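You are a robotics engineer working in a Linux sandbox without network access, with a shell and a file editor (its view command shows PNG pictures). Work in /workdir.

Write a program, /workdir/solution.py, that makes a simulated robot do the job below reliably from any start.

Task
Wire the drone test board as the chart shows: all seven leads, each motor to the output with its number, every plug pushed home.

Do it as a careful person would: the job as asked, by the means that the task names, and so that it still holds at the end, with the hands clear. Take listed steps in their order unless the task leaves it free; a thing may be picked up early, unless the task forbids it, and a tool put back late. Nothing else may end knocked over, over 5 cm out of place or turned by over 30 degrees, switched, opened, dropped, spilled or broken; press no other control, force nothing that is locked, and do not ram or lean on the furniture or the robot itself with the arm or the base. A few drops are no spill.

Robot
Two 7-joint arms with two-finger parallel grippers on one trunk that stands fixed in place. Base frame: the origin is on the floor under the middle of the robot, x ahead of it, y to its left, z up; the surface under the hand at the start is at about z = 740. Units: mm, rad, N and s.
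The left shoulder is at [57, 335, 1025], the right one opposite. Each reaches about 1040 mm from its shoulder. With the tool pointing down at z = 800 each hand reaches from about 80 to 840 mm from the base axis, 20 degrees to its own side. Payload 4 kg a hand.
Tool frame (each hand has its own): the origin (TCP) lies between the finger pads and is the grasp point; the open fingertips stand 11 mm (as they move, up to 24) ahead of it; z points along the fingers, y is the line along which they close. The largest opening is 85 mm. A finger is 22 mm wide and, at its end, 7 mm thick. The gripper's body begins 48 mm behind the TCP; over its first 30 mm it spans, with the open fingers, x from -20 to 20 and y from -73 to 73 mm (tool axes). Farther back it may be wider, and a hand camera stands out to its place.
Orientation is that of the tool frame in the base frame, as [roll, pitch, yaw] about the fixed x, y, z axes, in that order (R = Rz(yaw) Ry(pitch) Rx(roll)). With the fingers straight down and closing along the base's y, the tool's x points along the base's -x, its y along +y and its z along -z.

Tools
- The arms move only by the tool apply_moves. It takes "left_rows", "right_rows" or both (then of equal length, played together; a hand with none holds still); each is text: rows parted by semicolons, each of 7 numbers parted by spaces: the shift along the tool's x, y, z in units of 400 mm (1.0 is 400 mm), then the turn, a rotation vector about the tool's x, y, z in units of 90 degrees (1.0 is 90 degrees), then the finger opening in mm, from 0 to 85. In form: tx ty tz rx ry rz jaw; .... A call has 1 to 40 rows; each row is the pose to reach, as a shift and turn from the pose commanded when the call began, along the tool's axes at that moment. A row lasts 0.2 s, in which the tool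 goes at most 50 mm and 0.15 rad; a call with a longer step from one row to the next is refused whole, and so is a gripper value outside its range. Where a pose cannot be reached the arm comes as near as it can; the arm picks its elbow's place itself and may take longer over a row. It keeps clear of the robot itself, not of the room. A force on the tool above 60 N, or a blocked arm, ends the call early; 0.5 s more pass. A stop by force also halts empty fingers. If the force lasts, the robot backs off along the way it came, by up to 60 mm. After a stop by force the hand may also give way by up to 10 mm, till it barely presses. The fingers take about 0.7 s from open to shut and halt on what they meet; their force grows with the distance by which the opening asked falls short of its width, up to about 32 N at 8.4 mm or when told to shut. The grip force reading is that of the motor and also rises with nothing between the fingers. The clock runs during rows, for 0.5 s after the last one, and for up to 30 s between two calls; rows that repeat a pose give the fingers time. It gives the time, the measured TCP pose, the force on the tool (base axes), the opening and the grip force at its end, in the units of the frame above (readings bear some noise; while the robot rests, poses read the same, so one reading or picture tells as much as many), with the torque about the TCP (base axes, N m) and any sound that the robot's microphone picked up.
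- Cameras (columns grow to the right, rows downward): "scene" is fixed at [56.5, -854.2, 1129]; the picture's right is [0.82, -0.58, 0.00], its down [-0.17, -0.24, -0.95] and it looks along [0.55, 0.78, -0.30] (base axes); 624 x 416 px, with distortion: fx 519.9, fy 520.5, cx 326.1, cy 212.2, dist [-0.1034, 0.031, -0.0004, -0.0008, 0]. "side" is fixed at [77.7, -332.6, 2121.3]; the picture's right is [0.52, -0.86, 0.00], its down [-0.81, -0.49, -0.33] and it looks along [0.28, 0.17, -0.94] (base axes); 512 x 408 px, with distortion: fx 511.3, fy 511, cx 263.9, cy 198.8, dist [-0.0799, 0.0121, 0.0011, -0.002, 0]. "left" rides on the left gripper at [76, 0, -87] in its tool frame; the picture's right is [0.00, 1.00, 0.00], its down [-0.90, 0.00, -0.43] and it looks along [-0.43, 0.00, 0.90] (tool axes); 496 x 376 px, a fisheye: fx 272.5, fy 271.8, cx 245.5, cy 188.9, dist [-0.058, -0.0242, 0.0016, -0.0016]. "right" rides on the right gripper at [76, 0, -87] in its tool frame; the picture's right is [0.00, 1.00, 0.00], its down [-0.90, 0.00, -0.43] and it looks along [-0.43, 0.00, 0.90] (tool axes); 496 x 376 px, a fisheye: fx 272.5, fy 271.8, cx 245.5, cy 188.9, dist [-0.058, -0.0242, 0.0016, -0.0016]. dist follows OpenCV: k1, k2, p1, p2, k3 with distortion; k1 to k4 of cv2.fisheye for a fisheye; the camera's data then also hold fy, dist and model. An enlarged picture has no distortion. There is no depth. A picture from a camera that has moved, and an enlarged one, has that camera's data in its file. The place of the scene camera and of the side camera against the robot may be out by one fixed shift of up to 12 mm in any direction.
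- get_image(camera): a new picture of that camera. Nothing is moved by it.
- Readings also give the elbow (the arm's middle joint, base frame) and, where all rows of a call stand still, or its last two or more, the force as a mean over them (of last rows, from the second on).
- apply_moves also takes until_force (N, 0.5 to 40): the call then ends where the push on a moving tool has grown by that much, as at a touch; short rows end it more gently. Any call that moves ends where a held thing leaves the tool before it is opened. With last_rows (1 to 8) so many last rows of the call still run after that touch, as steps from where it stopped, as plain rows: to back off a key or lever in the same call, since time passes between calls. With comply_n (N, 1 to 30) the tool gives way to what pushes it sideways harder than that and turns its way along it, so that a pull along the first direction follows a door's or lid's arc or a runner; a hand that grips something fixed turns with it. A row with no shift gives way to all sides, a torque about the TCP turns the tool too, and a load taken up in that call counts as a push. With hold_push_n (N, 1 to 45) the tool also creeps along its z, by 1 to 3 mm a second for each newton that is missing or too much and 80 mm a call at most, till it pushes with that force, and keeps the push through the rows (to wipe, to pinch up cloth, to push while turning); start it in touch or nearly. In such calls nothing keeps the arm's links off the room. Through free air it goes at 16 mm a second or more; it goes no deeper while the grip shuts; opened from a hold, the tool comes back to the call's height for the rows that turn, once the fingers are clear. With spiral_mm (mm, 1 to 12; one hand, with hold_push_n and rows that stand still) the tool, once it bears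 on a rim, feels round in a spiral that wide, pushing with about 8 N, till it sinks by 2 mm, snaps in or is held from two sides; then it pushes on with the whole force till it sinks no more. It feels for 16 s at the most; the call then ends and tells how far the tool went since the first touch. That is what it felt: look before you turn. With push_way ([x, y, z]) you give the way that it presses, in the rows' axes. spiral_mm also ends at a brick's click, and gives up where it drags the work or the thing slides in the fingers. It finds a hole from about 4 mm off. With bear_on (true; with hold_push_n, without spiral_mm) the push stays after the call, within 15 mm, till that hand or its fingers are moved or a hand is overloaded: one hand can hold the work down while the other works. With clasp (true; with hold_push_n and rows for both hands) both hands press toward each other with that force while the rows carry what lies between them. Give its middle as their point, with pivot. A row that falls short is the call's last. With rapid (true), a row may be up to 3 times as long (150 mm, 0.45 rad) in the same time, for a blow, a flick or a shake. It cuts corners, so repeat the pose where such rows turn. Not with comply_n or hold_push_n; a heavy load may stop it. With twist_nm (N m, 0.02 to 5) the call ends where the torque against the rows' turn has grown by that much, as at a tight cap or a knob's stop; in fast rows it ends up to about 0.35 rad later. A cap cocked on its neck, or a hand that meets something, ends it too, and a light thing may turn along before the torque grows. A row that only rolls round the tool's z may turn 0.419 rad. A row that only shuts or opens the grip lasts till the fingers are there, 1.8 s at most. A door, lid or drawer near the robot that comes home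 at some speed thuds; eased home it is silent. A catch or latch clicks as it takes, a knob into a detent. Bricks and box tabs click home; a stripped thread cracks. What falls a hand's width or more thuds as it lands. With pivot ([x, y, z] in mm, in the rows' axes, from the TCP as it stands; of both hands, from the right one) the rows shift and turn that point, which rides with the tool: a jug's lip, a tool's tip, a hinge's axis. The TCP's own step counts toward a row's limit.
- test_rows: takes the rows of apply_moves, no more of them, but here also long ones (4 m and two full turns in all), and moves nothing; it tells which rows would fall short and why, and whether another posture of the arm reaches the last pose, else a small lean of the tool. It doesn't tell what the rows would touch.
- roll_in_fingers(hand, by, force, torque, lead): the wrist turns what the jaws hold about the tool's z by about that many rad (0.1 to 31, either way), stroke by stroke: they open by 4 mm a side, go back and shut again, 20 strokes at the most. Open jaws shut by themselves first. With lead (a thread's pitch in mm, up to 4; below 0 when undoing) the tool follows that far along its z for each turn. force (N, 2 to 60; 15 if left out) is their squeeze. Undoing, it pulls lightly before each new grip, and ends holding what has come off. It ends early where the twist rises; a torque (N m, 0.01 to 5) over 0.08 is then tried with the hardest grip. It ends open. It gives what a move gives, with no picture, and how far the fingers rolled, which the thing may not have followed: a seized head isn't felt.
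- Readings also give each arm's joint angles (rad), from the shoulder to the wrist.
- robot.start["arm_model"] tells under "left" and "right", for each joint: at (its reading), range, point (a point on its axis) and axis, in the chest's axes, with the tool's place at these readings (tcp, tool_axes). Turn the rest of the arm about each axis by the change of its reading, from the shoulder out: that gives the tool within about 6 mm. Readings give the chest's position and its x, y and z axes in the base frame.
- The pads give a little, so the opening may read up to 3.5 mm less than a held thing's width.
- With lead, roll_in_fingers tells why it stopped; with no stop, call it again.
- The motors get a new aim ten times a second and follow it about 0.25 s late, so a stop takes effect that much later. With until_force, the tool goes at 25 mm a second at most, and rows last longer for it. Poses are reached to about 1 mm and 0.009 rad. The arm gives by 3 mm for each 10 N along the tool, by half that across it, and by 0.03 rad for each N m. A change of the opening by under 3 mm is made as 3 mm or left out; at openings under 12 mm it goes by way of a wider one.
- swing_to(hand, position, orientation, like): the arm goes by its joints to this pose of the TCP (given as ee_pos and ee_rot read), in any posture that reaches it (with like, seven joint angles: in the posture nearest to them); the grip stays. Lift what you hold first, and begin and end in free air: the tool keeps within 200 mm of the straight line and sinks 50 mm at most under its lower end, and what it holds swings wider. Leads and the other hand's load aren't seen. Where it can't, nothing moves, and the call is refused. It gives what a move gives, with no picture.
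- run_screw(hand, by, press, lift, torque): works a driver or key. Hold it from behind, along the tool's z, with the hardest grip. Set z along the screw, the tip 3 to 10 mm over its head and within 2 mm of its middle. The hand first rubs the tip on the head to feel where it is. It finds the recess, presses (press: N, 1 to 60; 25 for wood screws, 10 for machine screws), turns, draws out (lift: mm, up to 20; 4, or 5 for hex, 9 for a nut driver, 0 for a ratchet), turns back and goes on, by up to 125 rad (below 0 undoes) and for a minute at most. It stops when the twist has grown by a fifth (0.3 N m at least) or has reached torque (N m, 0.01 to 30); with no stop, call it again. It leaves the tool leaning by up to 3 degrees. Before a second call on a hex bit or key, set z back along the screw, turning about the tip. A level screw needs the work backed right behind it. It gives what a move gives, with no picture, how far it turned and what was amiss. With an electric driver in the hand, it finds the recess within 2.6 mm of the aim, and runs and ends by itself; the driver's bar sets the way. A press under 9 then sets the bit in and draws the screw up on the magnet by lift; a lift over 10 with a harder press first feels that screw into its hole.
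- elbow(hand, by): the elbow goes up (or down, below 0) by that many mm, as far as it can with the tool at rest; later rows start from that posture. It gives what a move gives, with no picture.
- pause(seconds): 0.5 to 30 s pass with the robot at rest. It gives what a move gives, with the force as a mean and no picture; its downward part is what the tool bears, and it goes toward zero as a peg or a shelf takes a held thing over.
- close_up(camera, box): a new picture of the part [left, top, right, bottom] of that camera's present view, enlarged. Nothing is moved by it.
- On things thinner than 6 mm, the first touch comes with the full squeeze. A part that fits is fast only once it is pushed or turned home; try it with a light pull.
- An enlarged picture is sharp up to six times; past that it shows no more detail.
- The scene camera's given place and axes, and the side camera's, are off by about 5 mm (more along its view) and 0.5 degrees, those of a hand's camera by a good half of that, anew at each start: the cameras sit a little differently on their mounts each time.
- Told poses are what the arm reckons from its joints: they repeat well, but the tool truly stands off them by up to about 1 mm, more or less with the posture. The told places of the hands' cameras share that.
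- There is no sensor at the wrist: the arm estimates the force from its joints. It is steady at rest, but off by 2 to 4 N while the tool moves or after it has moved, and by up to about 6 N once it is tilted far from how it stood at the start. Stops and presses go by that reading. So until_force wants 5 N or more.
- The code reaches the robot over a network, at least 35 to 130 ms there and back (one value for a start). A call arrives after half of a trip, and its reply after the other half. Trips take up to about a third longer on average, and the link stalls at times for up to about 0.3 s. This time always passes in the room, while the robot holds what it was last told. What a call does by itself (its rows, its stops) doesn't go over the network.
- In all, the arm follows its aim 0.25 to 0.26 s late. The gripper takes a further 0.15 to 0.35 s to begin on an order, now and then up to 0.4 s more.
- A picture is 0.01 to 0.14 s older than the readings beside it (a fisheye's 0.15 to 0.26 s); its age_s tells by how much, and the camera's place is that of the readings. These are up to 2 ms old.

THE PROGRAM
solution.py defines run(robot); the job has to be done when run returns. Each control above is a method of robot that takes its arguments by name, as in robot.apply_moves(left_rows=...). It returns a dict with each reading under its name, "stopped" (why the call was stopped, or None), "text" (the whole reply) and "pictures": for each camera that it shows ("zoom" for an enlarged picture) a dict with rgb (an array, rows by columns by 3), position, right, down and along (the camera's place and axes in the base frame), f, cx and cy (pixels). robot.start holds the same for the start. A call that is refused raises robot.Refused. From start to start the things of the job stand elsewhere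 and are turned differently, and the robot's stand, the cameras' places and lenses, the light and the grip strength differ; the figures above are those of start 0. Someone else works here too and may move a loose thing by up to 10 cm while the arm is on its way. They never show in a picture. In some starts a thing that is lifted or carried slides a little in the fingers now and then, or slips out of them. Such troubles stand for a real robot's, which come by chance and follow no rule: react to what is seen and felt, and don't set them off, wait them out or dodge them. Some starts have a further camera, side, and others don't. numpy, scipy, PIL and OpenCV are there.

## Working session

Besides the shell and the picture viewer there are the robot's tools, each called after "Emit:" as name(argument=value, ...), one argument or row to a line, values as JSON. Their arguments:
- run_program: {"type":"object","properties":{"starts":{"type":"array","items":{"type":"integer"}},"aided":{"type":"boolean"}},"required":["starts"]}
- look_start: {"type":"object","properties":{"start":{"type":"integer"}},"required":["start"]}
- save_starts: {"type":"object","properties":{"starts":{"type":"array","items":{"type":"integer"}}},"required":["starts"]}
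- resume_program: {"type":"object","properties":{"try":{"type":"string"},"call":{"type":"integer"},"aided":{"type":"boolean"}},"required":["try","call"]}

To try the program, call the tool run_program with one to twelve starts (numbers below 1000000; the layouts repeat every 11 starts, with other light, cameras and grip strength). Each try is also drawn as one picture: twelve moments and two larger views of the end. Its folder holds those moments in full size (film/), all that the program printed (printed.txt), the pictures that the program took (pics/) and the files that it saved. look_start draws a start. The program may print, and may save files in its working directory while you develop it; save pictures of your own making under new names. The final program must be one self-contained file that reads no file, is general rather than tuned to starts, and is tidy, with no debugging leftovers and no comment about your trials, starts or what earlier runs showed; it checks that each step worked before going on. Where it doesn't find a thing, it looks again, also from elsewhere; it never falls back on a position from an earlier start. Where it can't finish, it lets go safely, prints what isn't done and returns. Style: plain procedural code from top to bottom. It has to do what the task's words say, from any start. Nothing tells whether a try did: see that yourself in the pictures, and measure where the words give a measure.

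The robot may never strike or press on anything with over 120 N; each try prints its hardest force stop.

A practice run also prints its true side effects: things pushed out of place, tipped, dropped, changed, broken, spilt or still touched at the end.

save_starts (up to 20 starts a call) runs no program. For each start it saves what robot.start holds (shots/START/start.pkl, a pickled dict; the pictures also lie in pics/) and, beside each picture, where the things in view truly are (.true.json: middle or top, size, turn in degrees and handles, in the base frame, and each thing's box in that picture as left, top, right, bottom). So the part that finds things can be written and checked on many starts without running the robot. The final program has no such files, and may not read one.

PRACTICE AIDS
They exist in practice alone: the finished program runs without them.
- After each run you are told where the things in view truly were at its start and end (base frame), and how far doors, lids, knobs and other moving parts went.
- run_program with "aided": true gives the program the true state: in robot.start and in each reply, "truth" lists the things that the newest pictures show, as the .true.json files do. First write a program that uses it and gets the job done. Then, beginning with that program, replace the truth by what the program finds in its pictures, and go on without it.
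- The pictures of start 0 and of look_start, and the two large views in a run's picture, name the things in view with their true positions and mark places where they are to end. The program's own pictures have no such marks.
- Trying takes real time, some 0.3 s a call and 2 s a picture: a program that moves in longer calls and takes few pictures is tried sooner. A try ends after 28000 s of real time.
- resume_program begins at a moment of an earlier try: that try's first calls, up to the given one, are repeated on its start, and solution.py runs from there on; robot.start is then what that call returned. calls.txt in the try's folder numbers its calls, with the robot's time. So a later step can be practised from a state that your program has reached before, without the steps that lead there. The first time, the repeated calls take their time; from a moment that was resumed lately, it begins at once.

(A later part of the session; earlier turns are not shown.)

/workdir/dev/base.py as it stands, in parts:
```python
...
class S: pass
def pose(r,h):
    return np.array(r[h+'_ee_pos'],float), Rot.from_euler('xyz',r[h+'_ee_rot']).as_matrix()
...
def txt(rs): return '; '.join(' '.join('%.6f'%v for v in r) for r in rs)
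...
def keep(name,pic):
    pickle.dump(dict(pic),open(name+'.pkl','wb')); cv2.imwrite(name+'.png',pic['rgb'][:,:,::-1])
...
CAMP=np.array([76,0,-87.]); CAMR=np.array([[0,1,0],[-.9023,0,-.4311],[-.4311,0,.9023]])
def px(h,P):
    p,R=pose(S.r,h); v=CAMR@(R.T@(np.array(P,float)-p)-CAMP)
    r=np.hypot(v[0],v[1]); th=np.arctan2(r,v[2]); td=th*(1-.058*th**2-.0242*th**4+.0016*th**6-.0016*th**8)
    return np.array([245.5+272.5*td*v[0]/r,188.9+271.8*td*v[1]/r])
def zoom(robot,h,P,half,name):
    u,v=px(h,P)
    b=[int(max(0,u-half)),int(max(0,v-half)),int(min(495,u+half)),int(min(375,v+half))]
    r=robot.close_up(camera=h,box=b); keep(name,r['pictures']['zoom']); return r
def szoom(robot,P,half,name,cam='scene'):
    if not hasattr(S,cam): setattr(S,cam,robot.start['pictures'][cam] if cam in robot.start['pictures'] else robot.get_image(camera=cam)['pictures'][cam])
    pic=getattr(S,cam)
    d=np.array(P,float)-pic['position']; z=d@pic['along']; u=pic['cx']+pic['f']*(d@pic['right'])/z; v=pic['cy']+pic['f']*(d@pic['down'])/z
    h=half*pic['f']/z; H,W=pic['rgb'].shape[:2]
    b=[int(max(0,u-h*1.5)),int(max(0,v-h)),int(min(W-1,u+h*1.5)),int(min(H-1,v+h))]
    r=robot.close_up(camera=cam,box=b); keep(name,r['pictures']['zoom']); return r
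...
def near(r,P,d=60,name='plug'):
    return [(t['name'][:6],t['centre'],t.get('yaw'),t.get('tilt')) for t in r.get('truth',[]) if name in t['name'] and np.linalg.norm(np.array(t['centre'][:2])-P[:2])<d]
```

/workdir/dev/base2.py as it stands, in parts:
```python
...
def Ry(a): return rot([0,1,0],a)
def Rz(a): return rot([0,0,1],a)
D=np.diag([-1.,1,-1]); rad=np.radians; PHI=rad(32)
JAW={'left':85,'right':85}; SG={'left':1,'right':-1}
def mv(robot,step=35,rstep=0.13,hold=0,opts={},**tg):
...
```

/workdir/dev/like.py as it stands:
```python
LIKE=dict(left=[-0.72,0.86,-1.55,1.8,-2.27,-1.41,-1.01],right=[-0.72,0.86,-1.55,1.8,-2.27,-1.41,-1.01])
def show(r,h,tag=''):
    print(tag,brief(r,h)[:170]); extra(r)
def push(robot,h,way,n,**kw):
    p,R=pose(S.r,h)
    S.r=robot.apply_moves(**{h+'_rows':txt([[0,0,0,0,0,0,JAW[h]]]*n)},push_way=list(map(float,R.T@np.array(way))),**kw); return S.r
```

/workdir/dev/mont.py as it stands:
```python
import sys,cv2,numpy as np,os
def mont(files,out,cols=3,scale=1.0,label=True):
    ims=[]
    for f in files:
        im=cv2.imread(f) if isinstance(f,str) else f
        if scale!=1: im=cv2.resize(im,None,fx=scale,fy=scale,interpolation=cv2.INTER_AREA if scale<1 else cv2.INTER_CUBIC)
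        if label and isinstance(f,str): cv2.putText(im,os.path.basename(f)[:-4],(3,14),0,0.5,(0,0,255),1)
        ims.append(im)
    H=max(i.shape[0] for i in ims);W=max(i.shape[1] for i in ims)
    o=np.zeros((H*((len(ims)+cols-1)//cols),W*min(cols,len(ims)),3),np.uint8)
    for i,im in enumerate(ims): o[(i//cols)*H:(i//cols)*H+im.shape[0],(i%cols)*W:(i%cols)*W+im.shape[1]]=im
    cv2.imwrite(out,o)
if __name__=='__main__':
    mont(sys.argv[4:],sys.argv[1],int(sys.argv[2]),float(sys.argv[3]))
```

View /workdir/v/a.png

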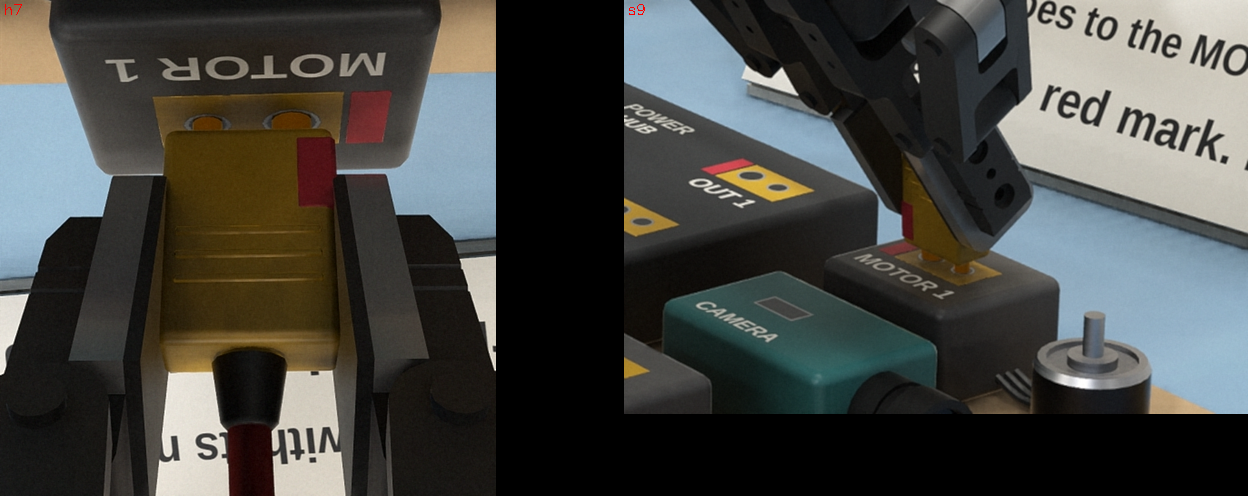

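```bash
cd /workdir; cat dev/base.py dev/base2.py dev/like.py > solution.py; cat >> solution.py <<'EOF'
def run(robot):
    S.r=robot.pause(seconds=0.5); JAW['left']=JAW['right']=0
    h='right'; so=np.array([657,-178.5,776]); show(S.r,h)
    p,R=pose(S.r,h)
    R1=D@Ry(-0.51); piv=so+[0,0,-2]
    mv(robot,right=(piv+R1@R.T@(p-piv),R1),rstep=0.03)
    r=szoom(robot,so+[0,0,20],50,'s8'); print(near(r,so))
    for i in range(1,15):
        p0,R0=pose(S.r,h)
        d=R0.T@np.array([0,0,-2.0])
        S.r=robot.apply_moves(right_rows=txt([np.r_[d/400,0,0,0,0]]*2)); show(S.r,h,'step%d'%i)
        if S.r['right_force'][2]>40: break
    zoom(robot,'right',so+[0,0,15],60,'h7'); r=szoom(robot,so+[0,0,20],50,'s9'); print(near(r,so))
    for i in range(1,17):
        p0,R0=pose(S.r,h)
        d=R0.T@np.array([0,0,3.0])
        S.r=robot.apply_moves(right_rows=txt([np.r_[d/400,0,0,0,0]]*2)); show(S.r,h,'up%d'%i)
    zoom(robot,'right',so+[0,0,15],60,'h8'); r=szoom(robot,so+[0,0,20],50,'s10'); print(near(r,so))
EOF
```

```text
(no output)
```

Emit:
resume_program(
  try="009_start0",
  call=45,
  aided=true,
)

```text
start 0: the program ran to its end; ended at 126 s after 38 calls; force stops 0; side effects: ib power four a is still touched; ib power four b is still touched; picture: runs/011_start0/film.png
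truly, at the start (base frame, mm): red power lead middle [605.0, 208.0, 745.0]; yellow power plug middle [461.0, 210.0, 745.0], turned -92.0 degrees; yellow power plug middle [749.0, 210.0, 746.0], turned -89.0 degrees; red power lead middle [558.0, -275.0, 743.0]; yellow power plug middle [414.0, -281.0, 745.0], turned -88.0 degrees; yellow power plug middle [702.0, -269.0, 745.0], turned -88.0 degrees; red power lead middle [666.0, 209.0, 743.0]; yellow power plug middle [533.0, 262.0, 745.0], turned -111.0 degrees; yellow power plug middle [799.0, 154.0, 745.0], turned -112.0 degrees; red power lead middle [583.0, -324.0, 743.0]; yellow power plug middle [439.0, -327.0, 745.0], turned -89.0 degrees; yellow power plug middle [727.0, -322.0, 745.0], turned -89.0 degrees; black barrel lead middle [611.0, 283.0, 743.0]; black barrel plug middle [467.0, 290.0, 745.0], turned -92.0 degrees; black barrel plug middle [755.0, 277.0, 745.0], turned -92.0 degrees; blue network lead middle [625.0, -417.0, 744.0]
truly, at the end (base frame, mm): red power lead middle [605.0, 208.0, 745.0]; yellow power plug middle [461.0, 210.0, 745.0], turned -92.0 degrees; yellow power plug middle [749.0, 210.0, 746.0], turned -89.0 degrees; red power lead middle [558.0, -275.0, 743.0]; yellow power plug middle [414.0, -281.0, 745.0], turned -88.0 degrees; yellow power plug middle [702.0, -269.0, 745.0], turned -88.0 degrees; red power lead middle [666.0, 209.0, 743.0]; yellow power plug middle [533.0, 262.0, 745.0], turned -111.0 degrees; yellow power plug middle [799.0, 154.0, 745.0], turned -112.0 degrees; red power lead middle [665.0, -102.0, 898.0]; yellow power plug middle [659.0, -178.0, 813.0], turned 90.0 degrees; yellow power plug middle [663.0, -14.0, 856.0], turned 90.0 degrees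; black barrel lead middle [611.0, 283.0, 743.0]; black barrel plug middle [467.0, 290.0, 745.0], turned -92.0 degrees; black barrel plug middle [755.0, 277.0, 745.0], turned -92.0 degrees; blue network lead middle [625.0, -417.0, 744.0]
-10.4, -4.2, 34.4] T=[0.09, 0.31, -0.27] w=21.3 gf=31.7 stop=None
step14 t=109.1 right p=[653.5, -177.6, 806.6] rot=[-3.141, 0.532, -3.14] F=[-10.0, -3.4, 36.9] T=[0.09, 0.26, -0.27] w=21.3 gf=31.6 stop=None
[('yellow', [659.0, -178.0, 789.0], 91.0, 0)]
up1 t=110.2 right p=[653.5, -177.6, 806.6] rot=[-3.142, 0.531, -3.14] F=[-8.4, -2.7, 32.3] T=[0.11, 0.22, -0.28] w=21.3 gf=31.7 stop=None
up2 t=111.2 right p=[653.6, -177.6, 806.6] rot=[-3.142, 0.529, -3.14] F=[-6.8, -1.9, 28.0] T=[0.09, 0.17, -0.26] w=21.3 gf=31.6 stop=None
up3 t=112.1 right p=[653.7, -177.7, 806.6] rot=[-3.142, 0.525, -3.142] F=[-6.8, -2.3, 23.8] T=[0.13, 0.16, -0.26] w=21.3 gf=31.2 stop=None
up4 t=113.1 right p=[653.7, -177.7, 806.6] rot=[3.14, 0.524, -3.141] F=[-4.0, -0.4, 18.7] T=[0.13, 0.13, -0.26] w=21.3 gf=32.2 stop=None
up5 t=114.1 right p=[653.9, -177.7, 806.7] rot=[3.14, 0.52, -3.141] F=[-3.7, -0.8, 14.4] T=[0.16, 0.12, -0.26] w=20.7 gf=31.6 stop=None
up6 t=115.0 right p=[653.9, -177.8, 806.7] rot=[3.138, 0.52, -3.141] F=[-0.7, 1.1, 9.3] T=[0.2, 0.07, -0.25] w=20.7 gf=31.6 stop=None
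up7 t=116.0 right p=[654.0, -177.7, 806.7] rot=[3.138, 0.515, 3.142] F=[-0.1, 0.6, 5.2] T=[0.2, 0.08, -0.23] w=20.7 gf=31.8 stop=None
up8 t=117.0 right p=[654.0, -177.8, 806.8] rot=[3.136, 0.515, 3.142] F=[2.9, 2.8, 0.0] T=[0.23, -0.02, -0.24] w=20.7 gf=31.4 stop=None
up9 t=117.9 right p=[654.3, -177.8, 806.8] rot=[3.138, 0.511, 3.141] F=[3.5, 2.5, -4.2] T=[0.23, -0.01, -0.23] w=20.7 gf=31.9 stop=None
up10 t=118.9 right p=[654.4, -177.8, 806.9] rot=[3.136, 0.508, 3.14] F=[5.2, 3.2, -8.9] T=[0.24, 0.0, -0.24] w=20.7 gf=31.2 stop=None
up11 t=119.9 right p=[654.4, -177.9, 807.0] rot=[3.135, 0.506, 3.14] F=[6.6, 3.8, -13.4] T=[0.28, -0.03, -0.22] w=20.7 gf=31.9 stop=None
up12 t=120.8 right p=[654.3, -178.3, 808.9] rot=[3.135, 0.506, 3.14] F=[6.8, 4.3, -15.1] T=[0.14, -0.04, -0.32] w=20.7 gf=31.4 stop=None
up13 t=121.8 right p=[653.6, -178.7, 822.3] rot=[3.138, 0.509, -3.14] F=[0.6, 1.5, -0.5] T=[-0.17, 0.08, -0.34] w=20.7 gf=32.1 stop=None
   >> heard: pop
up14 t=123.5 right p=[653.0, -177.8, 825.0] rot=[3.138, 0.511, -3.14] F=[0.7, 0.7, -1.0] T=[-0.02, -0.01, -0.17] w=20.7 gf=31.7 stop=None
up15 t=124.5 right p=[653.9, -178.3, 828.1] rot=[3.138, 0.511, 3.142] F=[0.9, 0.4, -1.4] T=[0.04, -0.14, -0.09] w=20.7 gf=32.2 stop=None
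up16 t=125.5 right p=[653.7, -178.2, 831.1] rot=[3.138, 0.511, -3.14] F=[1.3, 0.4, -2.0] T=[0.02, -0.03, -0.1] w=20.7 gf=32.0 stop=None
[('yellow', [659.0, -178.0, 813.0], 90.0, 1)]
```

```bash
cd /workdir; cut -c1-135 runs/011_start0/printed.txt | head -28
```

```text
 t=94.0 right p=[650.3, -178.6, 811.1] rot=[3.122, 0.595, 3.108] F=[1.2, 1.3, 0.2] T=[0.11, 0.15, -0.09] w=21.3 gf=31.7 stop=None
mv t=95.3 r [ 654. -178.  812.] err 0.3 0.004 q=[-0.3  1.  -1.   1.8 -1.5 -0.9 -1.6] elb=[407.1, -433.8, 1239.0] F=[-0.6, 1.1, 1.5] w=2
[('yellow', [659.0, -178.0, 794.0], 91.0, 0)]
step1 t=96.4 right p=[653.6, -178.1, 811.8] rot=[3.138, 0.513, 3.138] F=[-1.6, 0.7, 5.3] T=[-0.05, -0.03, -0.43] w=21.3 gf=31.8 stop=No
step2 t=97.4 right p=[653.5, -178.1, 811.8] rot=[3.138, 0.513, 3.138] F=[-2.2, 0.5, 6.7] T=[-0.04, -0.04, -0.44] w=21.3 gf=31.8 stop=No
step3 t=98.3 right p=[653.5, -178.1, 811.8] rot=[3.14, 0.515, 3.138] F=[-3.3, 0.1, 9.8] T=[-0.05, -0.02, -0.44] w=21.3 gf=32.1 stop=Non
step4 t=99.4 right p=[653.5, -178.0, 811.7] rot=[3.14, 0.517, 3.14] F=[-4.3, -0.4, 12.9] T=[-0.08, 0.01, -0.44] w=21.3 gf=31.6 stop=Non
step5 t=100.4 right p=[653.4, -178.0, 811.7] rot=[-3.141, 0.518, 3.14] F=[-5.2, -0.8, 16.2] T=[-0.12, 0.03, -0.43] w=21.3 gf=32.6 stop=
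step6 t=101.3 right p=[653.4, -177.9, 811.5] rot=[-3.141, 0.518, 3.14] F=[-6.2, -1.2, 18.8] T=[-0.13, 0.02, -0.44] w=21.3 gf=31.1 stop=
step7 t=102.3 right p=[653.4, -178.0, 811.2] rot=[-3.141, 0.52, 3.14] F=[-7.0, -1.5, 21.5] T=[-0.14, 0.05, -0.43] w=21.3 gf=31.9 stop=N
step8 t=103.3 right p=[653.5, -177.7, 806.9] rot=[-3.141, 0.518, 3.14] F=[-5.4, -1.6, 20.6] T=[0.11, 0.28, -0.31] w=21.3 gf=31.8 stop=N
   >> heard: snap
step9 t=104.2 right p=[653.5, -177.7, 806.9] rot=[-3.141, 0.52, 3.14] F=[-6.2, -2.1, 22.1] T=[0.1, 0.3, -0.31] w=21.3 gf=31.7 stop=None
step10 t=105.2 right p=[653.5, -177.7, 806.9] rot=[-3.14, 0.522, -3.142] F=[-7.3, -2.6, 25.4] T=[0.1, 0.34, -0.32] w=21.3 gf=32.2 stop=
step11 t=106.2 right p=[653.5, -177.6, 806.8] rot=[-3.14, 0.524, -3.141] F=[-8.2, -3.0, 28.3] T=[0.09, 0.35, -0.3] w=21.3 gf=31.8 stop=
step12 t=107.1 right p=[653.5, -177.6, 806.8] rot=[-3.14, 0.525, -3.14] F=[-9.4, -3.6, 31.4] T=[0.1, 0.35, -0.29] w=21.3 gf=31.8 stop=N
step13 t=108.1 right p=[653.5, -177.6, 806.7] rot=[-3.14, 0.527, -3.14] F=[-10.4, -4.2, 34.4] T=[0.09, 0.31, -0.27] w=21.3 gf=31.7 stop
step14 t=109.1 right p=[653.5, -177.6, 806.6] rot=[-3.141, 0.532, -3.14] F=[-10.0, -3.4, 36.9] T=[0.09, 0.26, -0.27] w=21.3 gf=31.6 sto
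[('yellow', [659.0, -178.0, 789.0], 91.0, 0)]
up1 t=110.2 right p=[653.5, -177.6, 806.6] rot=[-3.142, 0.531, -3.14] F=[-8.4, -2.7, 32.3] T=[0.11, 0.22, -0.28] w=21.3 gf=31.7 stop=No
up2 t=111.2 right p=[653.6, -177.6, 806.6] rot=[-3.142, 0.529, -3.14] F=[-6.8, -1.9, 28.0] T=[0.09, 0.17, -0.26] w=21.3 gf=31.6 stop=No
up3 t=112.1 right p=[653.7, -177.7, 806.6] rot=[-3.142, 0.525, -3.142] F=[-6.8, -2.3, 23.8] T=[0.13, 0.16, -0.26] w=21.3 gf=31.2 stop=N
up4 t=113.1 right p=[653.7, -177.7, 806.6] rot=[3.14, 0.524, -3.141] F=[-4.0, -0.4, 18.7] T=[0.13, 0.13, -0.26] w=21.3 gf=32.2 stop=Non
up5 t=114.1 right p=[653.9, -177.7, 806.7] rot=[3.14, 0.52, -3.141] F=[-3.7, -0.8, 14.4] T=[0.16, 0.12, -0.26] w=20.7 gf=31.6 stop=None
up6 t=115.0 right p=[653.9, -177.8, 806.7] rot=[3.138, 0.52, -3.141] F=[-0.7, 1.1, 9.3] T=[0.2, 0.07, -0.25] w=20.7 gf=31.6 stop=None
up7 t=116.0 right p=[654.0, -177.7, 806.7] rot=[3.138, 0.515, 3.142] F=[-0.1, 0.6, 5.2] T=[0.2, 0.08, -0.23] w=20.7 gf=31.8 stop=None
up8 t=117.0 right p=[654.0, -177.8, 806.8] rot=[3.136, 0.515, 3.142] F=[2.9, 2.8, 0.0] T=[0.23, -0.02, -0.24] w=20.7 gf=31.4 stop=None
up9 t=117.9 right p=[654.3, -177.8, 806.8] rot=[3.138, 0.511, 3.141] F=[3.5, 2.5, -4.2] T=[0.23, -0.01, -0.23] w=20.7 gf=31.9 stop=None
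```

```bash
cd /workdir; ls shots/1/pics shots/2/pics; python3 - <<'EOF'
import pickle,json,glob,numpy as np
for s in range(11):
    d=pickle.load(open(f'shots/{s}/start.pkl','rb'))
    f=sorted(glob.glob(f'shots/{s}/pics/*scene*.true.json'))[0]
    T=json.load(open(f))
    T=T if isinstance(T,list) else T.get('things',T)
    print(s,list(d['pictures']),d['left_ee_pos'],d['right_ee_pos'],d['chest position'],sorted(set(round(t.get('centre',t.get('middle',[0,0,0]))[2]) for t in T if 'plug' in t['name'])))
print({k:(v if k!='rgb' else v.shape) for k,v in d['pictures']['left'].items()})
EOF
python3 dev/mont.py v/a.png 3 0.8 shots/1/pics/000_scene.png shots/4/pics/000_scene.png shots/7/pics/000_scene.png shots/1/pics/000_right.png shots/4/pics/000_left.png shots/7/pics/000_right.png
```

```text
shots/1/pics:
000_left.json
000_left.png
000_left.true.json
000_right.json
000_right.png
000_right.true.json
000_scene.json
000_scene.png
000_scene.true.json
000_side.json
000_side.png
000_side.true.json

shots/2/pics:
000_left.json
000_left.png
000_left.true.json
000_right.json
000_right.png
000_right.true.json
000_scene.json
000_scene.png
000_scene.true.json
000_side.json
000_side.png
000_side.true.json
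0 ['scene', 'right', 'left', 'side'] [539.9, 319.2, 1004.4] [436.1, -146.4, 1095.0] [-0.0, -0.1, 1024.8] [745, 746]
1 ['scene', 'right', 'left', 'side'] [473.0, 266.9, 1077.6] [447.7, -103.6, 1079.6] [0.0, -0.1, 1024.9] [745, 746]
2 ['scene', 'right', 'left', 'side'] [473.9, 266.2, 1071.9] [450.3, -92.4, 1056.2] [0.0, 0.0, 1024.7] [745]
3 ['scene', 'right', 'left', 'side'] [504.9, 201.0, 1052.6] [421.4, -184.7, 1075.3] [-0.1, -0.1, 1024.7] [745, 746]
4 ['scene', 'right', 'left', 'side'] [465.0, 281.5, 1018.3] [517.5, -167.1, 1019.6] [0.0, 0.0, 1024.8] [745]
5 ['scene', 'right', 'left', 'side'] [502.1, 208.8, 1016.9] [448.9, -99.3, 1039.3] [0.1, -0.0, 1025.0] [745]
6 ['scene', 'right', 'left', 'side'] [465.9, 280.0, 1026.7] [433.0, -154.9, 1053.6] [0.0, -0.2, 1024.9] [745, 746]
7 ['scene', 'right', 'left', 'side'] [482.8, 248.9, 1041.3] [420.5, -185.3, 1082.8] [0.1, -0.1, 1024.8] [745, 746]
8 ['scene', 'right', 'left', 'side'] [521.0, 294.7, 1010.3] [515.4, -169.5, 1006.9] [-0.0, -0.1, 1024.7] [745, 746, 748]
9 ['scene', 'right', 'left', 'side'] [500.6, 213.6, 1039.0] [435.6, -147.5, 1074.7] [-0.1, -0.1, 1024.9] [745]
10 ['scene', 'right', 'left', 'side'] [490.0, 234.6, 998.2] [446.1, -111.8, 1087.6] [0.1, -0.1, 1024.9] [745]
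{'position': array([ 413.6,  234.7, 1085.1]), 'right': array([ 7.e-04,  1.e+00, -8.e-04]), 'down': array([ 9.025e-01, -3.000e-04,  4.308e-01]), 'along': array([ 0.4308, -0.001 , -0.9025]), 'f': 272.5, 'cx': 245.5, 'cy': 188.9, 'fy': 271.8, 'dist': array([-0.058 , -0.0242,  0.0016, -0.0016]), 'model': 'fisheye', 'age_s': 0.207, 'rgb': (376, 496, 3)}
```

View /workdir/v/a.png

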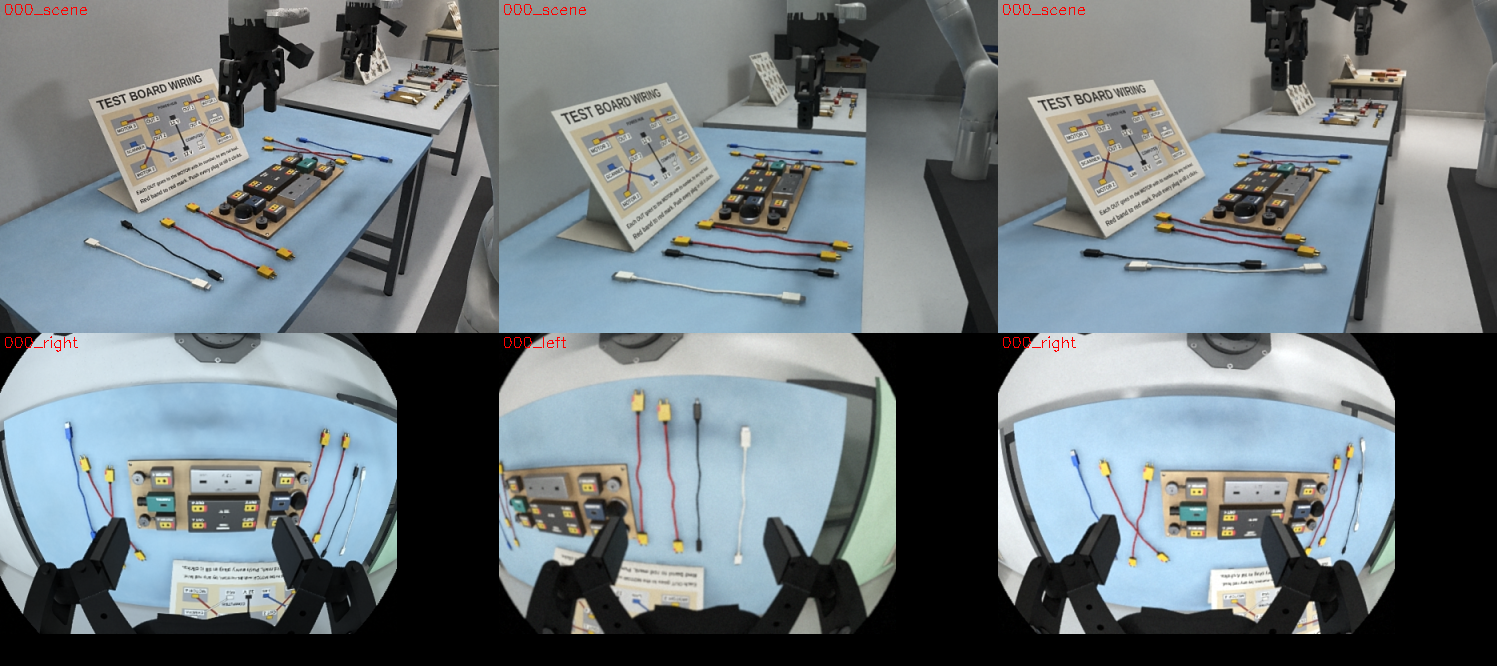

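```bash
cd /workdir; cat dev/base.py dev/base2.py dev/like.py > solution.py; cat >> solution.py <<'EOF'
def shot(robot,h,name,P=None,half=0):
    if P is None: pic=robot.get_image(camera=h)['pictures'][h]
    else:
        u,v=px(h,P); b=[int(max(0,u-half)),int(max(0,v-half)),int(min(495,u+half)),int(min(375,v+half))]
        pic=robot.close_up(camera=h,box=b)['pictures']['zoom']
    pic=dict(pic); pic['tool']=pose(S.r,h); pic['q']=S.r[h+'_joint angles']; pic['width']=S.r[h+'_gripper_width']; keep(name,pic)
def look(P,R,dist,aim=(0,-0.15,1)):
    a=np.array(aim,float); a/=np.linalg.norm(a)
    return np.array(P,float)-dist*R@CAMR.T@a-R@CAMP,R
def run(robot):
    S.r=robot.start; t0=time.time()
    for h in ('left','right'):
        S.r=robot.swing_to(hand=h,position=[450,SG[h]*280,950],orientation=[np.pi,0,np.pi],like=LIKE[h])
    park={h:([520,SG[h]*330,980],D) for h in SG}
    mv(robot,hold=1,**park)
    for h in SG: shot(robot,h,h+'_t0')
    C=np.array([600,-52,776])
    for h in SG:
        views=[(D,230),(Rz(SG[h]*rad(-70))@D,230),(Rz(SG[h]*rad(30))@D,230),(D@Ry(-PHI),230)]
        for i,(R,dist) in enumerate(views):
            mv(robot,hold=1,**{h:look(C,R,dist)}); shot(robot,h,'%s_b%d'%(h,i))
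            if i in (0,3):
                for k,y in enumerate((-143,-52,38)): shot(robot,h,'%s_b%d_z%d'%(h,i,k),[600,y,776],72)
        mv(robot,**{h:look(C,D,260)}); mv(robot,**{h:park[h]})
    print('real',time.time()-t0)
EOF
```

```text
(no output)
```

Emit:
run_program(
  starts=[1,2,3,4],
  aided=true,
)

```text
start 1: the program crashed; ended at 0 s after 1 calls; force stops 0; side effects: none; picture: runs/012_start1/film.png
truly, at the start (base frame, mm): red power lead middle [600.0, 168.0, 743.0]; yellow power plug middle [457.0, 182.0, 745.0], turned -96.0 degrees; yellow power plug middle [744.0, 153.0, 745.0], turned -96.0 degrees; red power lead middle [692.0, -321.0, 746.0]; yellow power plug middle [549.0, -302.0, 746.0], turned -98.0 degrees; yellow power plug middle [835.0, -332.0, 745.0], turned -92.0 degrees; red power lead middle [602.0, 245.0, 743.0]; yellow power plug middle [458.0, 253.0, 745.0], turned -93.0 degrees; yellow power plug middle [746.0, 238.0, 745.0], turned -93.0 degrees; red power lead middle [658.0, -321.0, 743.0]; yellow power plug middle [521.0, -364.0, 745.0], turned -78.0 degrees; yellow power plug middle [791.0, -265.0, 745.0], turned -67.0 degrees; black barrel lead middle [679.0, 307.0, 743.0]; black barrel plug middle [535.0, 317.0, 745.0], turned -94.0 degrees; black barrel plug middle [822.0, 298.0, 745.0], turned -94.0 degrees; blue network lead middle [587.0, -395.0, 744.0]
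truly, at the end (base frame, mm): red power lead middle [600.0, 168.0, 743.0]; yellow power plug middle [457.0, 182.0, 745.0], turned -96.0 degrees; yellow power plug middle [744.0, 153.0, 745.0], turned -96.0 degrees; red power lead middle [692.0, -321.0, 746.0]; yellow power plug middle [549.0, -302.0, 746.0], turned -98.0 degrees; yellow power plug middle [835.0, -332.0, 745.0], turned -92.0 degrees; red power lead middle [602.0, 245.0, 743.0]; yellow power plug middle [458.0, 253.0, 745.0], turned -93.0 degrees; yellow power plug middle [746.0, 238.0, 745.0], turned -93.0 degrees; red power lead middle [658.0, -321.0, 743.0]; yellow power plug middle [521.0, -364.0, 745.0], turned -78.0 degrees; yellow power plug middle [791.0, -265.0, 745.0], turned -67.0 degrees; black barrel lead middle [679.0, 307.0, 743.0]; black barrel plug middle [535.0, 317.0, 745.0], turned -94.0 degrees; black barrel plug middle [822.0, 298.0, 745.0], turned -94.0 degrees; blue network lead middle [587.0, -395.0, 744.0]
Traceback (most recent call last):
  File "solution.py", line 92, in run
    S.r=robot.swing_to(hand=h,position=[450,SG[h]*280,950],orientation=[np.pi,0,np.pi],like=LIKE[h])
        ~~~~~~~~~~~~~~^^^^^^^^^^^^^^^^^^^^^^^^^^^^^^^^^^^^^^^^^^^^^^^^^^^^^^^^^^^^^^^^^^^^^^^^^^^^^^
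Refused: it found no way there; nothing moved

start 2: the program ran to its end; ended at 58 s after 37 calls; force stops 0; side effects: none; picture: runs/012_start2/film.png
truly, at the start (base frame, mm): red power lead middle [577.0, 186.0, 743.0]; yellow power plug middle [434.0, 168.0, 745.0], turned -83.0 degrees; yellow power plug middle [720.0, 204.0, 745.0], turned -83.0 degrees; red power lead middle [665.0, -270.0, 743.0]; yellow power plug middle [521.0, -272.0, 745.0], turned -89.0 degrees; yellow power plug middle [809.0, -269.0, 745.0], turned -89.0 degrees; red power lead middle [682.0, 261.0, 743.0]; yellow power plug middle [538.0, 253.0, 745.0], turned -87.0 degrees; yellow power plug middle [826.0, 268.0, 745.0], turned -87.0 degrees; red power lead middle [697.0, -349.0, 743.0]; yellow power plug middle [554.0, -368.0, 745.0], turned -83.0 degrees; yellow power plug middle [840.0, -331.0, 745.0], turned -83.0 degrees; black barrel lead middle [573.0, 342.0, 743.0]; black barrel plug middle [439.0, 392.0, 745.0], turned -108.0 degrees; black barrel plug middle [708.0, 293.0, 745.0], turned -107.0 degrees; blue network lead middle [594.0, -316.0, 744.0]
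truly, at the end (base frame, mm): red power lead middle [577.0, 186.0, 743.0]; yellow power plug middle [434.0, 168.0, 745.0], turned -83.0 degrees; yellow power plug middle [720.0, 204.0, 745.0], turned -83.0 degrees; red power lead middle [665.0, -270.0, 743.0]; yellow power plug middle [521.0, -272.0, 745.0], turned -89.0 degrees; yellow power plug middle [809.0, -269.0, 745.0], turned -89.0 degrees; red power lead middle [682.0, 261.0, 743.0]; yellow power plug middle [538.0, 253.0, 745.0], turned -87.0 degrees; yellow power plug middle [826.0, 268.0, 745.0], turned -87.0 degrees; red power lead middle [697.0, -349.0, 743.0]; yellow power plug middle [554.0, -368.0, 745.0], turned -83.0 degrees; yellow power plug middle [840.0, -331.0, 745.0], turned -83.0 degrees; black barrel lead middle [573.0, 342.0, 743.0]; black barrel plug middle [439.0, 392.0, 745.0], turned -108.0 degrees; black barrel plug middle [708.0, 293.0, 745.0], turned -107.0 degrees; blue network lead middle [594.0, -316.0, 744.0]
mv t=24.2 l [520. 330. 980.] err 0.5 0.004 q=[-0.7  0.9 -1.5  1.5 -2.3 -1.5 -0.7] elb=[293.1, 547.8, 1300.1] F=[-0.4, 1.5, -0.7] w=85.2
mv t=24.2 r [ 520. -330.  980.] err 0.4 0.006 q=[-0.7  0.9 -1.5  1.5 -2.3 -1.5 -0.7] elb=[294.0, -547.9, 1299.2] F=[0.1, -0.9, -0.3] w=85.2
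mv t=27.8 l [607. -52. 908.] err 2.1 0.004 q=[ 0.4  1.2 -1.1  0.7 -2.1 -1.6 -0.9] elb=[425.0, 202.2, 1192.2] F=[-2.0, 0.3, 0.1] w=85.2
mv t=31.0 l [604. -60. 909.] err 0.6 0.006 q=[ 0.4  1.2 -1.2  0.6 -2.1 -1.7  0.3] elb=[427.9, 196.9, 1179.0] F=[-0.5, 0.3, -2.4] w=85.2
mv t=34.6 l [607. -48. 909.] err 0.4 0.003 q=[ 0.4  1.2 -1.1  0.7 -2.2 -1.6 -1.5] elb=[423.0, 204.9, 1197.9] F=[-1.2, -1.2, -0.7] w=85.2
mv t=36.7 l [537. -51. 894.] err 1.2 0.005 q=[ 0.3  0.9 -1.   1.6 -1.7 -1.2 -1.8] elb=[367.9, 231.0, 1294.1] F=[1.2, -0.4, -2.1] w=85.2
mv t=38.9 l [600. -52. 937.] err 1.0 0.003 q=[ 0.4  1.1 -1.2  0.6 -2.1 -1.7 -0.9] elb=[419.2, 201.0, 1202.0] F=[0.5, -1.0, -1.1] w=85.2
mv t=41.9 l [520. 330. 981.] err 0.8 0.002 q=[-0.7  0.9 -1.5  1.5 -2.3 -1.5 -0.8] elb=[293.8, 548.1, 1298.0] F=[2.0, -1.3, -1.6] w=85.2
mv t=44.6 r [609. -52. 907.] err 1.6 0.006 q=[ 0.1  1.1 -1.2  1.  -2.2 -1.6 -1. ] elb=[434.1, -310.9, 1217.0] F=[-0.5, -1.8, -0.5] w=85.2
mv t=47.8 r [604. -44. 910.] err 0.8 0.003 q=[ 0.1  1.2 -1.4  1.  -2.  -1.6  0.2] elb=[444.1, -313.1, 1196.0] F=[0.5, -2.0, -1.0] w=85.2
mv t=51.5 r [607. -56. 909.] err 0.7 0.006 q=[ 0.1  1.1 -1.1  1.  -2.2 -1.5 -1.5] elb=[425.9, -312.9, 1232.0] F=[-0.8, -2.0, 1.2] w=85.2
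mv t=53.5 r [537. -52. 894.] err 0.5 0.005 q=[ 0.1  0.8 -1.1  1.9 -1.7 -1.  -1.8] elb=[356.0, -320.0, 1322.9] F=[-0.6, -1.4, -0.1] w=85.2
mv t=55.5 r [599. -51. 938.] err 0.9 0.006 q=[ 0.1  1.1 -1.2  1.  -2.2 -1.6 -1. ] elb=[424.1, -311.0, 1236.0] F=[0.0, -0.1, -0.5] w=85.2
mv t=57.9 r [ 518. -330.  980.] err 1.5 0.006 q=[-0.7  0.9 -1.4  1.5 -2.3 -1.5 -0.7] elb=[287.1, -545.0, 1306.1] F=[-0.8, -2.6, -0.1] w=85.2
real 39.51983857154846

start 3: the program ran to its end; ended at 60 s after 37 calls; force stops 0; side effects: none; picture: runs/012_start3/film.png
truly, at the start (base frame, mm): red power lead middle [655.0, 216.0, 743.0]; yellow power plug middle [516.0, 180.0, 745.0], turned -75.0 degrees; yellow power plug middle [795.0, 253.0, 745.0], turned -75.0 degrees; red power lead middle [578.0, -279.0, 743.0]; yellow power plug middle [435.0, -296.0, 745.0], turned -83.0 degrees; yellow power plug middle [721.0, -262.0, 745.0], turned -83.0 degrees; red power lead middle [666.0, 286.0, 744.0]; yellow power plug middle [526.0, 252.0, 746.0], turned -74.0 degrees; yellow power plug middle [807.0, 315.0, 745.0], turned -78.0 degrees; red power lead middle [548.0, -342.0, 743.0]; yellow power plug middle [404.0, -356.0, 745.0], turned -84.0 degrees; yellow power plug middle [691.0, -329.0, 745.0], turned -84.0 degrees; black barrel lead middle [569.0, 219.0, 743.0]; black barrel plug middle [425.0, 220.0, 745.0], turned -91.0 degrees; black barrel plug middle [712.0, 214.0, 746.0], turned -95.0 degrees; blue network lead middle [680.0, -397.0, 744.0]
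truly, at the end (base frame, mm): red power lead middle [655.0, 216.0, 743.0]; yellow power plug middle [516.0, 180.0, 745.0], turned -75.0 degrees; yellow power plug middle [795.0, 253.0, 745.0], turned -75.0 degrees; red power lead middle [578.0, -279.0, 743.0]; yellow power plug middle [435.0, -296.0, 745.0], turned -83.0 degrees; yellow power plug middle [721.0, -262.0, 745.0], turned -83.0 degrees; red power lead middle [666.0, 286.0, 744.0]; yellow power plug middle [526.0, 252.0, 746.0], turned -74.0 degrees; yellow power plug middle [807.0, 315.0, 745.0], turned -78.0 degrees; red power lead middle [548.0, -342.0, 743.0]; yellow power plug middle [404.0, -356.0, 745.0], turned -84.0 degrees; yellow power plug middle [691.0, -329.0, 745.0], turned -84.0 degrees; black barrel lead middle [569.0, 219.0, 743.0]; black barrel plug middle [425.0, 220.0, 745.0], turned -91.0 degrees; black barrel plug middle [712.0, 214.0, 746.0], turned -95.0 degrees; blue network lead middle [680.0, -397.0, 744.0]
mv t=25.2 l [520. 330. 980.] err 0.5 0.005 q=[-0.7  0.9 -1.5  1.5 -2.3 -1.5 -0.8] elb=[294.2, 548.2, 1298.9] F=[-1.2, 0.7, -0.5] w=85.3
mv t=25.2 r [ 519. -330.  980.] err 0.8 0.009 q=[-0.7  0.9 -1.5  1.5 -2.3 -1.5 -0.8] elb=[294.0, -546.0, 1300.1] F=[-0.1, -1.3, -0.8] w=85.3
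mv t=28.6 l [609. -52. 908.] err 0.5 0.005 q=[ 0.4  1.2 -1.1  0.6 -2.2 -1.6 -0.9] elb=[424.9, 200.9, 1190.1] F=[-1.2, 0.1, 0.4] w=85.3
mv t=31.9 l [603. -60. 909.] err 0.1 0.005 q=[ 0.4  1.2 -1.2  0.6 -2.  -1.7  0.3] elb=[427.9, 199.1, 1181.0] F=[-0.4, -0.2, -1.4] w=85.3
mv t=35.7 l [608. -47. 909.] err 0.5 0.004 q=[ 0.3  1.2 -1.1  0.7 -2.2 -1.6 -1.5] elb=[423.1, 207.0, 1198.1] F=[0.0, -0.1, -0.6] w=85.3
mv t=37.8 l [538. -52. 893.] err 0.8 0.003 q=[ 0.3  0.9 -1.   1.6 -1.7 -1.2 -1.8] elb=[369.1, 232.0, 1292.9] F=[0.0, 0.2, -0.5] w=85.3
mv t=40.0 l [599. -52. 937.] err 0.8 0.009 q=[ 0.4  1.2 -1.2  0.6 -2.1 -1.7 -0.9] elb=[419.0, 200.0, 1201.9] F=[-1.0, -0.6, 0.4] w=85.3
mv t=43.0 l [519. 330. 982.] err 2.1 0.011 q=[-0.7  0.9 -1.5  1.5 -2.3 -1.5 -0.8] elb=[290.9, 549.1, 1300.1] F=[-0.7, -0.4, -1.0] w=85.3
mv t=45.7 r [608. -52. 910.] err 1.0 0.005 q=[ 0.1  1.1 -1.2  1.  -2.2 -1.6 -1. ] elb=[432.0, -311.9, 1221.1] F=[0.2, 0.3, -0.5] w=85.3
mv t=49.1 r [603. -44. 908.] err 0.5 0.006 q=[ 0.1  1.2 -1.4  1.  -2.  -1.6  0.2] elb=[443.9, -316.0, 1195.9] F=[-0.1, 0.1, -1.2] w=85.3
mv t=52.8 r [608. -56. 910.] err 1.1 0.006 q=[ 0.1  1.1 -1.1  1.  -2.2 -1.5 -1.5] elb=[426.1, -311.2, 1232.0] F=[1.3, 0.8, -1.7] w=85.3
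mv t=55.0 r [537. -52. 893.] err 0.5 0.004 q=[ 0.1  0.8 -1.1  1.9 -1.6 -1.  -1.8] elb=[357.2, -319.0, 1323.0] F=[1.0, -0.5, -0.7] w=85.3
mv t=57.1 r [600. -51. 938.] err 0.7 0.010 q=[ 0.1  1.1 -1.2  1.  -2.2 -1.6 -1. ] elb=[423.0, -312.8, 1237.0] F=[-0.9, -0.2, 1.1] w=85.3
mv t=59.7 r [ 519. -330.  981.] err 1.5 0.009 q=[-0.7  0.9 -1.4  1.5 -2.3 -1.5 -0.7] elb=[290.0, -542.1, 1306.1] F=[0.6, -1.1, -0.1] w=85.3
real 39.59018802642822

start 4: the program ran to its end; ended at 58 s after 37 calls; force stops 0; side effects: none; picture: runs/012_start4/film.png
truly, at the start (base frame, mm): red power lead middle [548.0, 176.0, 743.0]; yellow power plug middle [404.0, 186.0, 745.0], turned -94.0 degrees; yellow power plug middle [691.0, 166.0, 745.0], turned -94.0 degrees; red power lead middle [646.0, -308.0, 743.0]; yellow power plug middle [507.0, -269.0, 745.0], turned -106.0 degrees; yellow power plug middle [785.0, -347.0, 745.0], turned -106.0 degrees; red power lead middle [567.0, 238.0, 743.0]; yellow power plug middle [423.0, 230.0, 745.0], turned -87.0 degrees; yellow power plug middle [711.0, 245.0, 745.0], turned -87.0 degrees; red power lead middle [554.0, -345.0, 743.0]; yellow power plug middle [410.0, -345.0, 745.0], turned -90.0 degrees; yellow power plug middle [698.0, -345.0, 745.0], turned -90.0 degrees; black barrel lead middle [567.0, 288.0, 743.0]; black barrel plug middle [423.0, 286.0, 745.0], turned -89.0 degrees; black barrel plug middle [711.0, 291.0, 745.0], turned -89.0 degrees; blue network lead middle [674.0, -434.0, 744.0]
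truly, at the end (base frame, mm): red power lead middle [548.0, 176.0, 743.0]; yellow power plug middle [404.0, 186.0, 745.0], turned -94.0 degrees; yellow power plug middle [691.0, 166.0, 745.0], turned -94.0 degrees; red power lead middle [646.0, -308.0, 743.0]; yellow power plug middle [507.0, -269.0, 745.0], turned -106.0 degrees; yellow power plug middle [785.0, -347.0, 745.0], turned -106.0 degrees; red power lead middle [567.0, 238.0, 743.0]; yellow power plug middle [423.0, 230.0, 745.0], turned -87.0 degrees; yellow power plug middle [711.0, 245.0, 745.0], turned -87.0 degrees; red power lead middle [554.0, -345.0, 743.0]; yellow power plug middle [410.0, -345.0, 745.0], turned -90.0 degrees; yellow power plug middle [698.0, -345.0, 745.0], turned -90.0 degrees; black barrel lead middle [567.0, 288.0, 743.0]; black barrel plug middle [423.0, 286.0, 745.0], turned -89.0 degrees; black barrel plug middle [711.0, 291.0, 745.0], turned -89.0 degrees; blue network lead middle [674.0, -434.0, 744.0]
mv t=24.5 l [520. 330. 980.] err 0.6 0.006 q=[-0.7  0.9 -1.5  1.5 -2.3 -1.5 -0.7] elb=[295.2, 546.9, 1298.9] F=[-0.7, -0.6, 0.7] w=85.0
mv t=24.5 r [ 520. -330.  980.] err 0.3 0.003 q=[-0.7  0.9 -1.5  1.5 -2.3 -1.5 -0.7] elb=[292.2, -546.0, 1302.1] F=[-0.5, 1.1, -0.4] w=85.0
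mv t=28.0 l [609. -52. 909.] err 0.5 0.007 q=[ 0.4  1.2 -1.1  0.6 -2.1 -1.6 -0.9] elb=[425.0, 199.9, 1189.0] F=[0.6, -0.3, -0.4] w=85.0
mv t=31.0 l [603. -60. 909.] err 0.5 0.003 q=[ 0.4  1.2 -1.2  0.6 -2.  -1.7  0.3] elb=[428.8, 200.1, 1178.9] F=[1.1, 1.6, -0.7] w=85.0
mv t=34.7 l [608. -48. 909.] err 0.2 0.004 q=[ 0.3  1.2 -1.1  0.7 -2.2 -1.6 -1.5] elb=[423.9, 207.0, 1196.1] F=[-0.5, -0.1, 0.2] w=85.0
mv t=36.7 l [537. -52. 893.] err 0.5 0.007 q=[ 0.3  0.9 -1.   1.6 -1.7 -1.2 -1.8] elb=[368.1, 231.0, 1294.1] F=[0.7, 0.7, 1.3] w=85.0
mv t=38.6 l [600. -52. 938.] err 0.8 0.010 q=[ 0.4  1.1 -1.2  0.6 -2.1 -1.7 -0.9] elb=[419.0, 200.2, 1202.2] F=[-0.8, 0.1, -1.5] w=85.0
mv t=41.7 l [518. 330. 982.] err 2.4 0.008 q=[-0.7  0.9 -1.5  1.5 -2.3 -1.5 -0.8] elb=[291.9, 548.0, 1300.1] F=[0.3, -0.9, -0.4] w=85.0
mv t=44.5 r [608. -52. 909.] err 0.6 0.002 q=[ 0.1  1.1 -1.2  1.  -2.2 -1.5 -1. ] elb=[432.8, -313.1, 1220.1] F=[0.7, 0.1, -1.0] w=85.0
mv t=47.5 r [603. -44. 909.] err 0.5 0.004 q=[ 0.1  1.2 -1.4  1.  -2.  -1.6  0.2] elb=[445.1, -313.0, 1194.9] F=[-0.6, 0.3, -0.2] w=85.0
mv t=51.1 r [608. -57. 909.] err 0.8 0.003 q=[ 0.1  1.1 -1.1  1.  -2.2 -1.5 -1.5] elb=[425.9, -312.9, 1232.1] F=[-1.0, 1.1, 0.4] w=85.0
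mv t=53.1 r [537. -51. 893.] err 0.8 0.005 q=[ 0.1  0.8 -1.1  1.9 -1.6 -1.1 -1.9] elb=[356.9, -316.9, 1322.9] F=[1.1, 2.1, -1.2] w=85.0
mv t=55.0 r [600. -52. 938.] err 0.4 0.006 q=[ 0.1  1.1 -1.2  1.  -2.2 -1.6 -1. ] elb=[423.1, -313.0, 1237.0] F=[-0.7, 0.4, -1.2] w=85.0
mv t=57.6 r [ 519. -330.  981.] err 1.6 0.003 q=[-0.7  0.9 -1.4  1.5 -2.3 -1.5 -0.7] elb=[290.1, -545.1, 1304.0] F=[0.3, 1.2, 0.4] w=85.0
real 39.23128867149353
```

```bash
cd /workdir; ls runs; tail -n1 runs/01[2-5]*/printed.txt; cut -c1-150 runs/012_start1/printed.txt
```

```text
002_start0
003_start0
004_start0
005_start0
006_start0
007_start0
008_start0
009_start0
010_start0
011_start0
012_start1
012_start2
012_start3
012_start4
==> runs/012_start1/printed.txt <==
Refused: it found no way there; nothing moved

==> runs/012_start2/printed.txt <==
real 39.51983857154846

==> runs/012_start3/printed.txt <==
real 39.59018802642822

==> runs/012_start4/printed.txt <==
real 39.23128867149353
Traceback (most recent call last):
  File "solution.py", line 92, in run
    S.r=robot.swing_to(hand=h,position=[450,SG[h]*280,950],orientation=[np.pi,0,np.pi],like=LIKE[h])
        ~~~~~~~~~~~~~~^^^^^^^^^^^^^^^^^^^^^^^^^^^^^^^^^^^^^^^^^^^^^^^^^^^^^^^^^^^^^^^^^^^^^^^^^^^^^^
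Refused: it found no way there; nothing moved
```

```bash
cd /workdir; R=runs/012_start2; python3 dev/mont.py v/a.png 3 1 $R/right_b0_z0.png $R/right_b0_z1.png $R/right_b0_z2.png $R/right_b1.png $R/right_b3.png $R/left_t0.png
```

```text
(no output)
```

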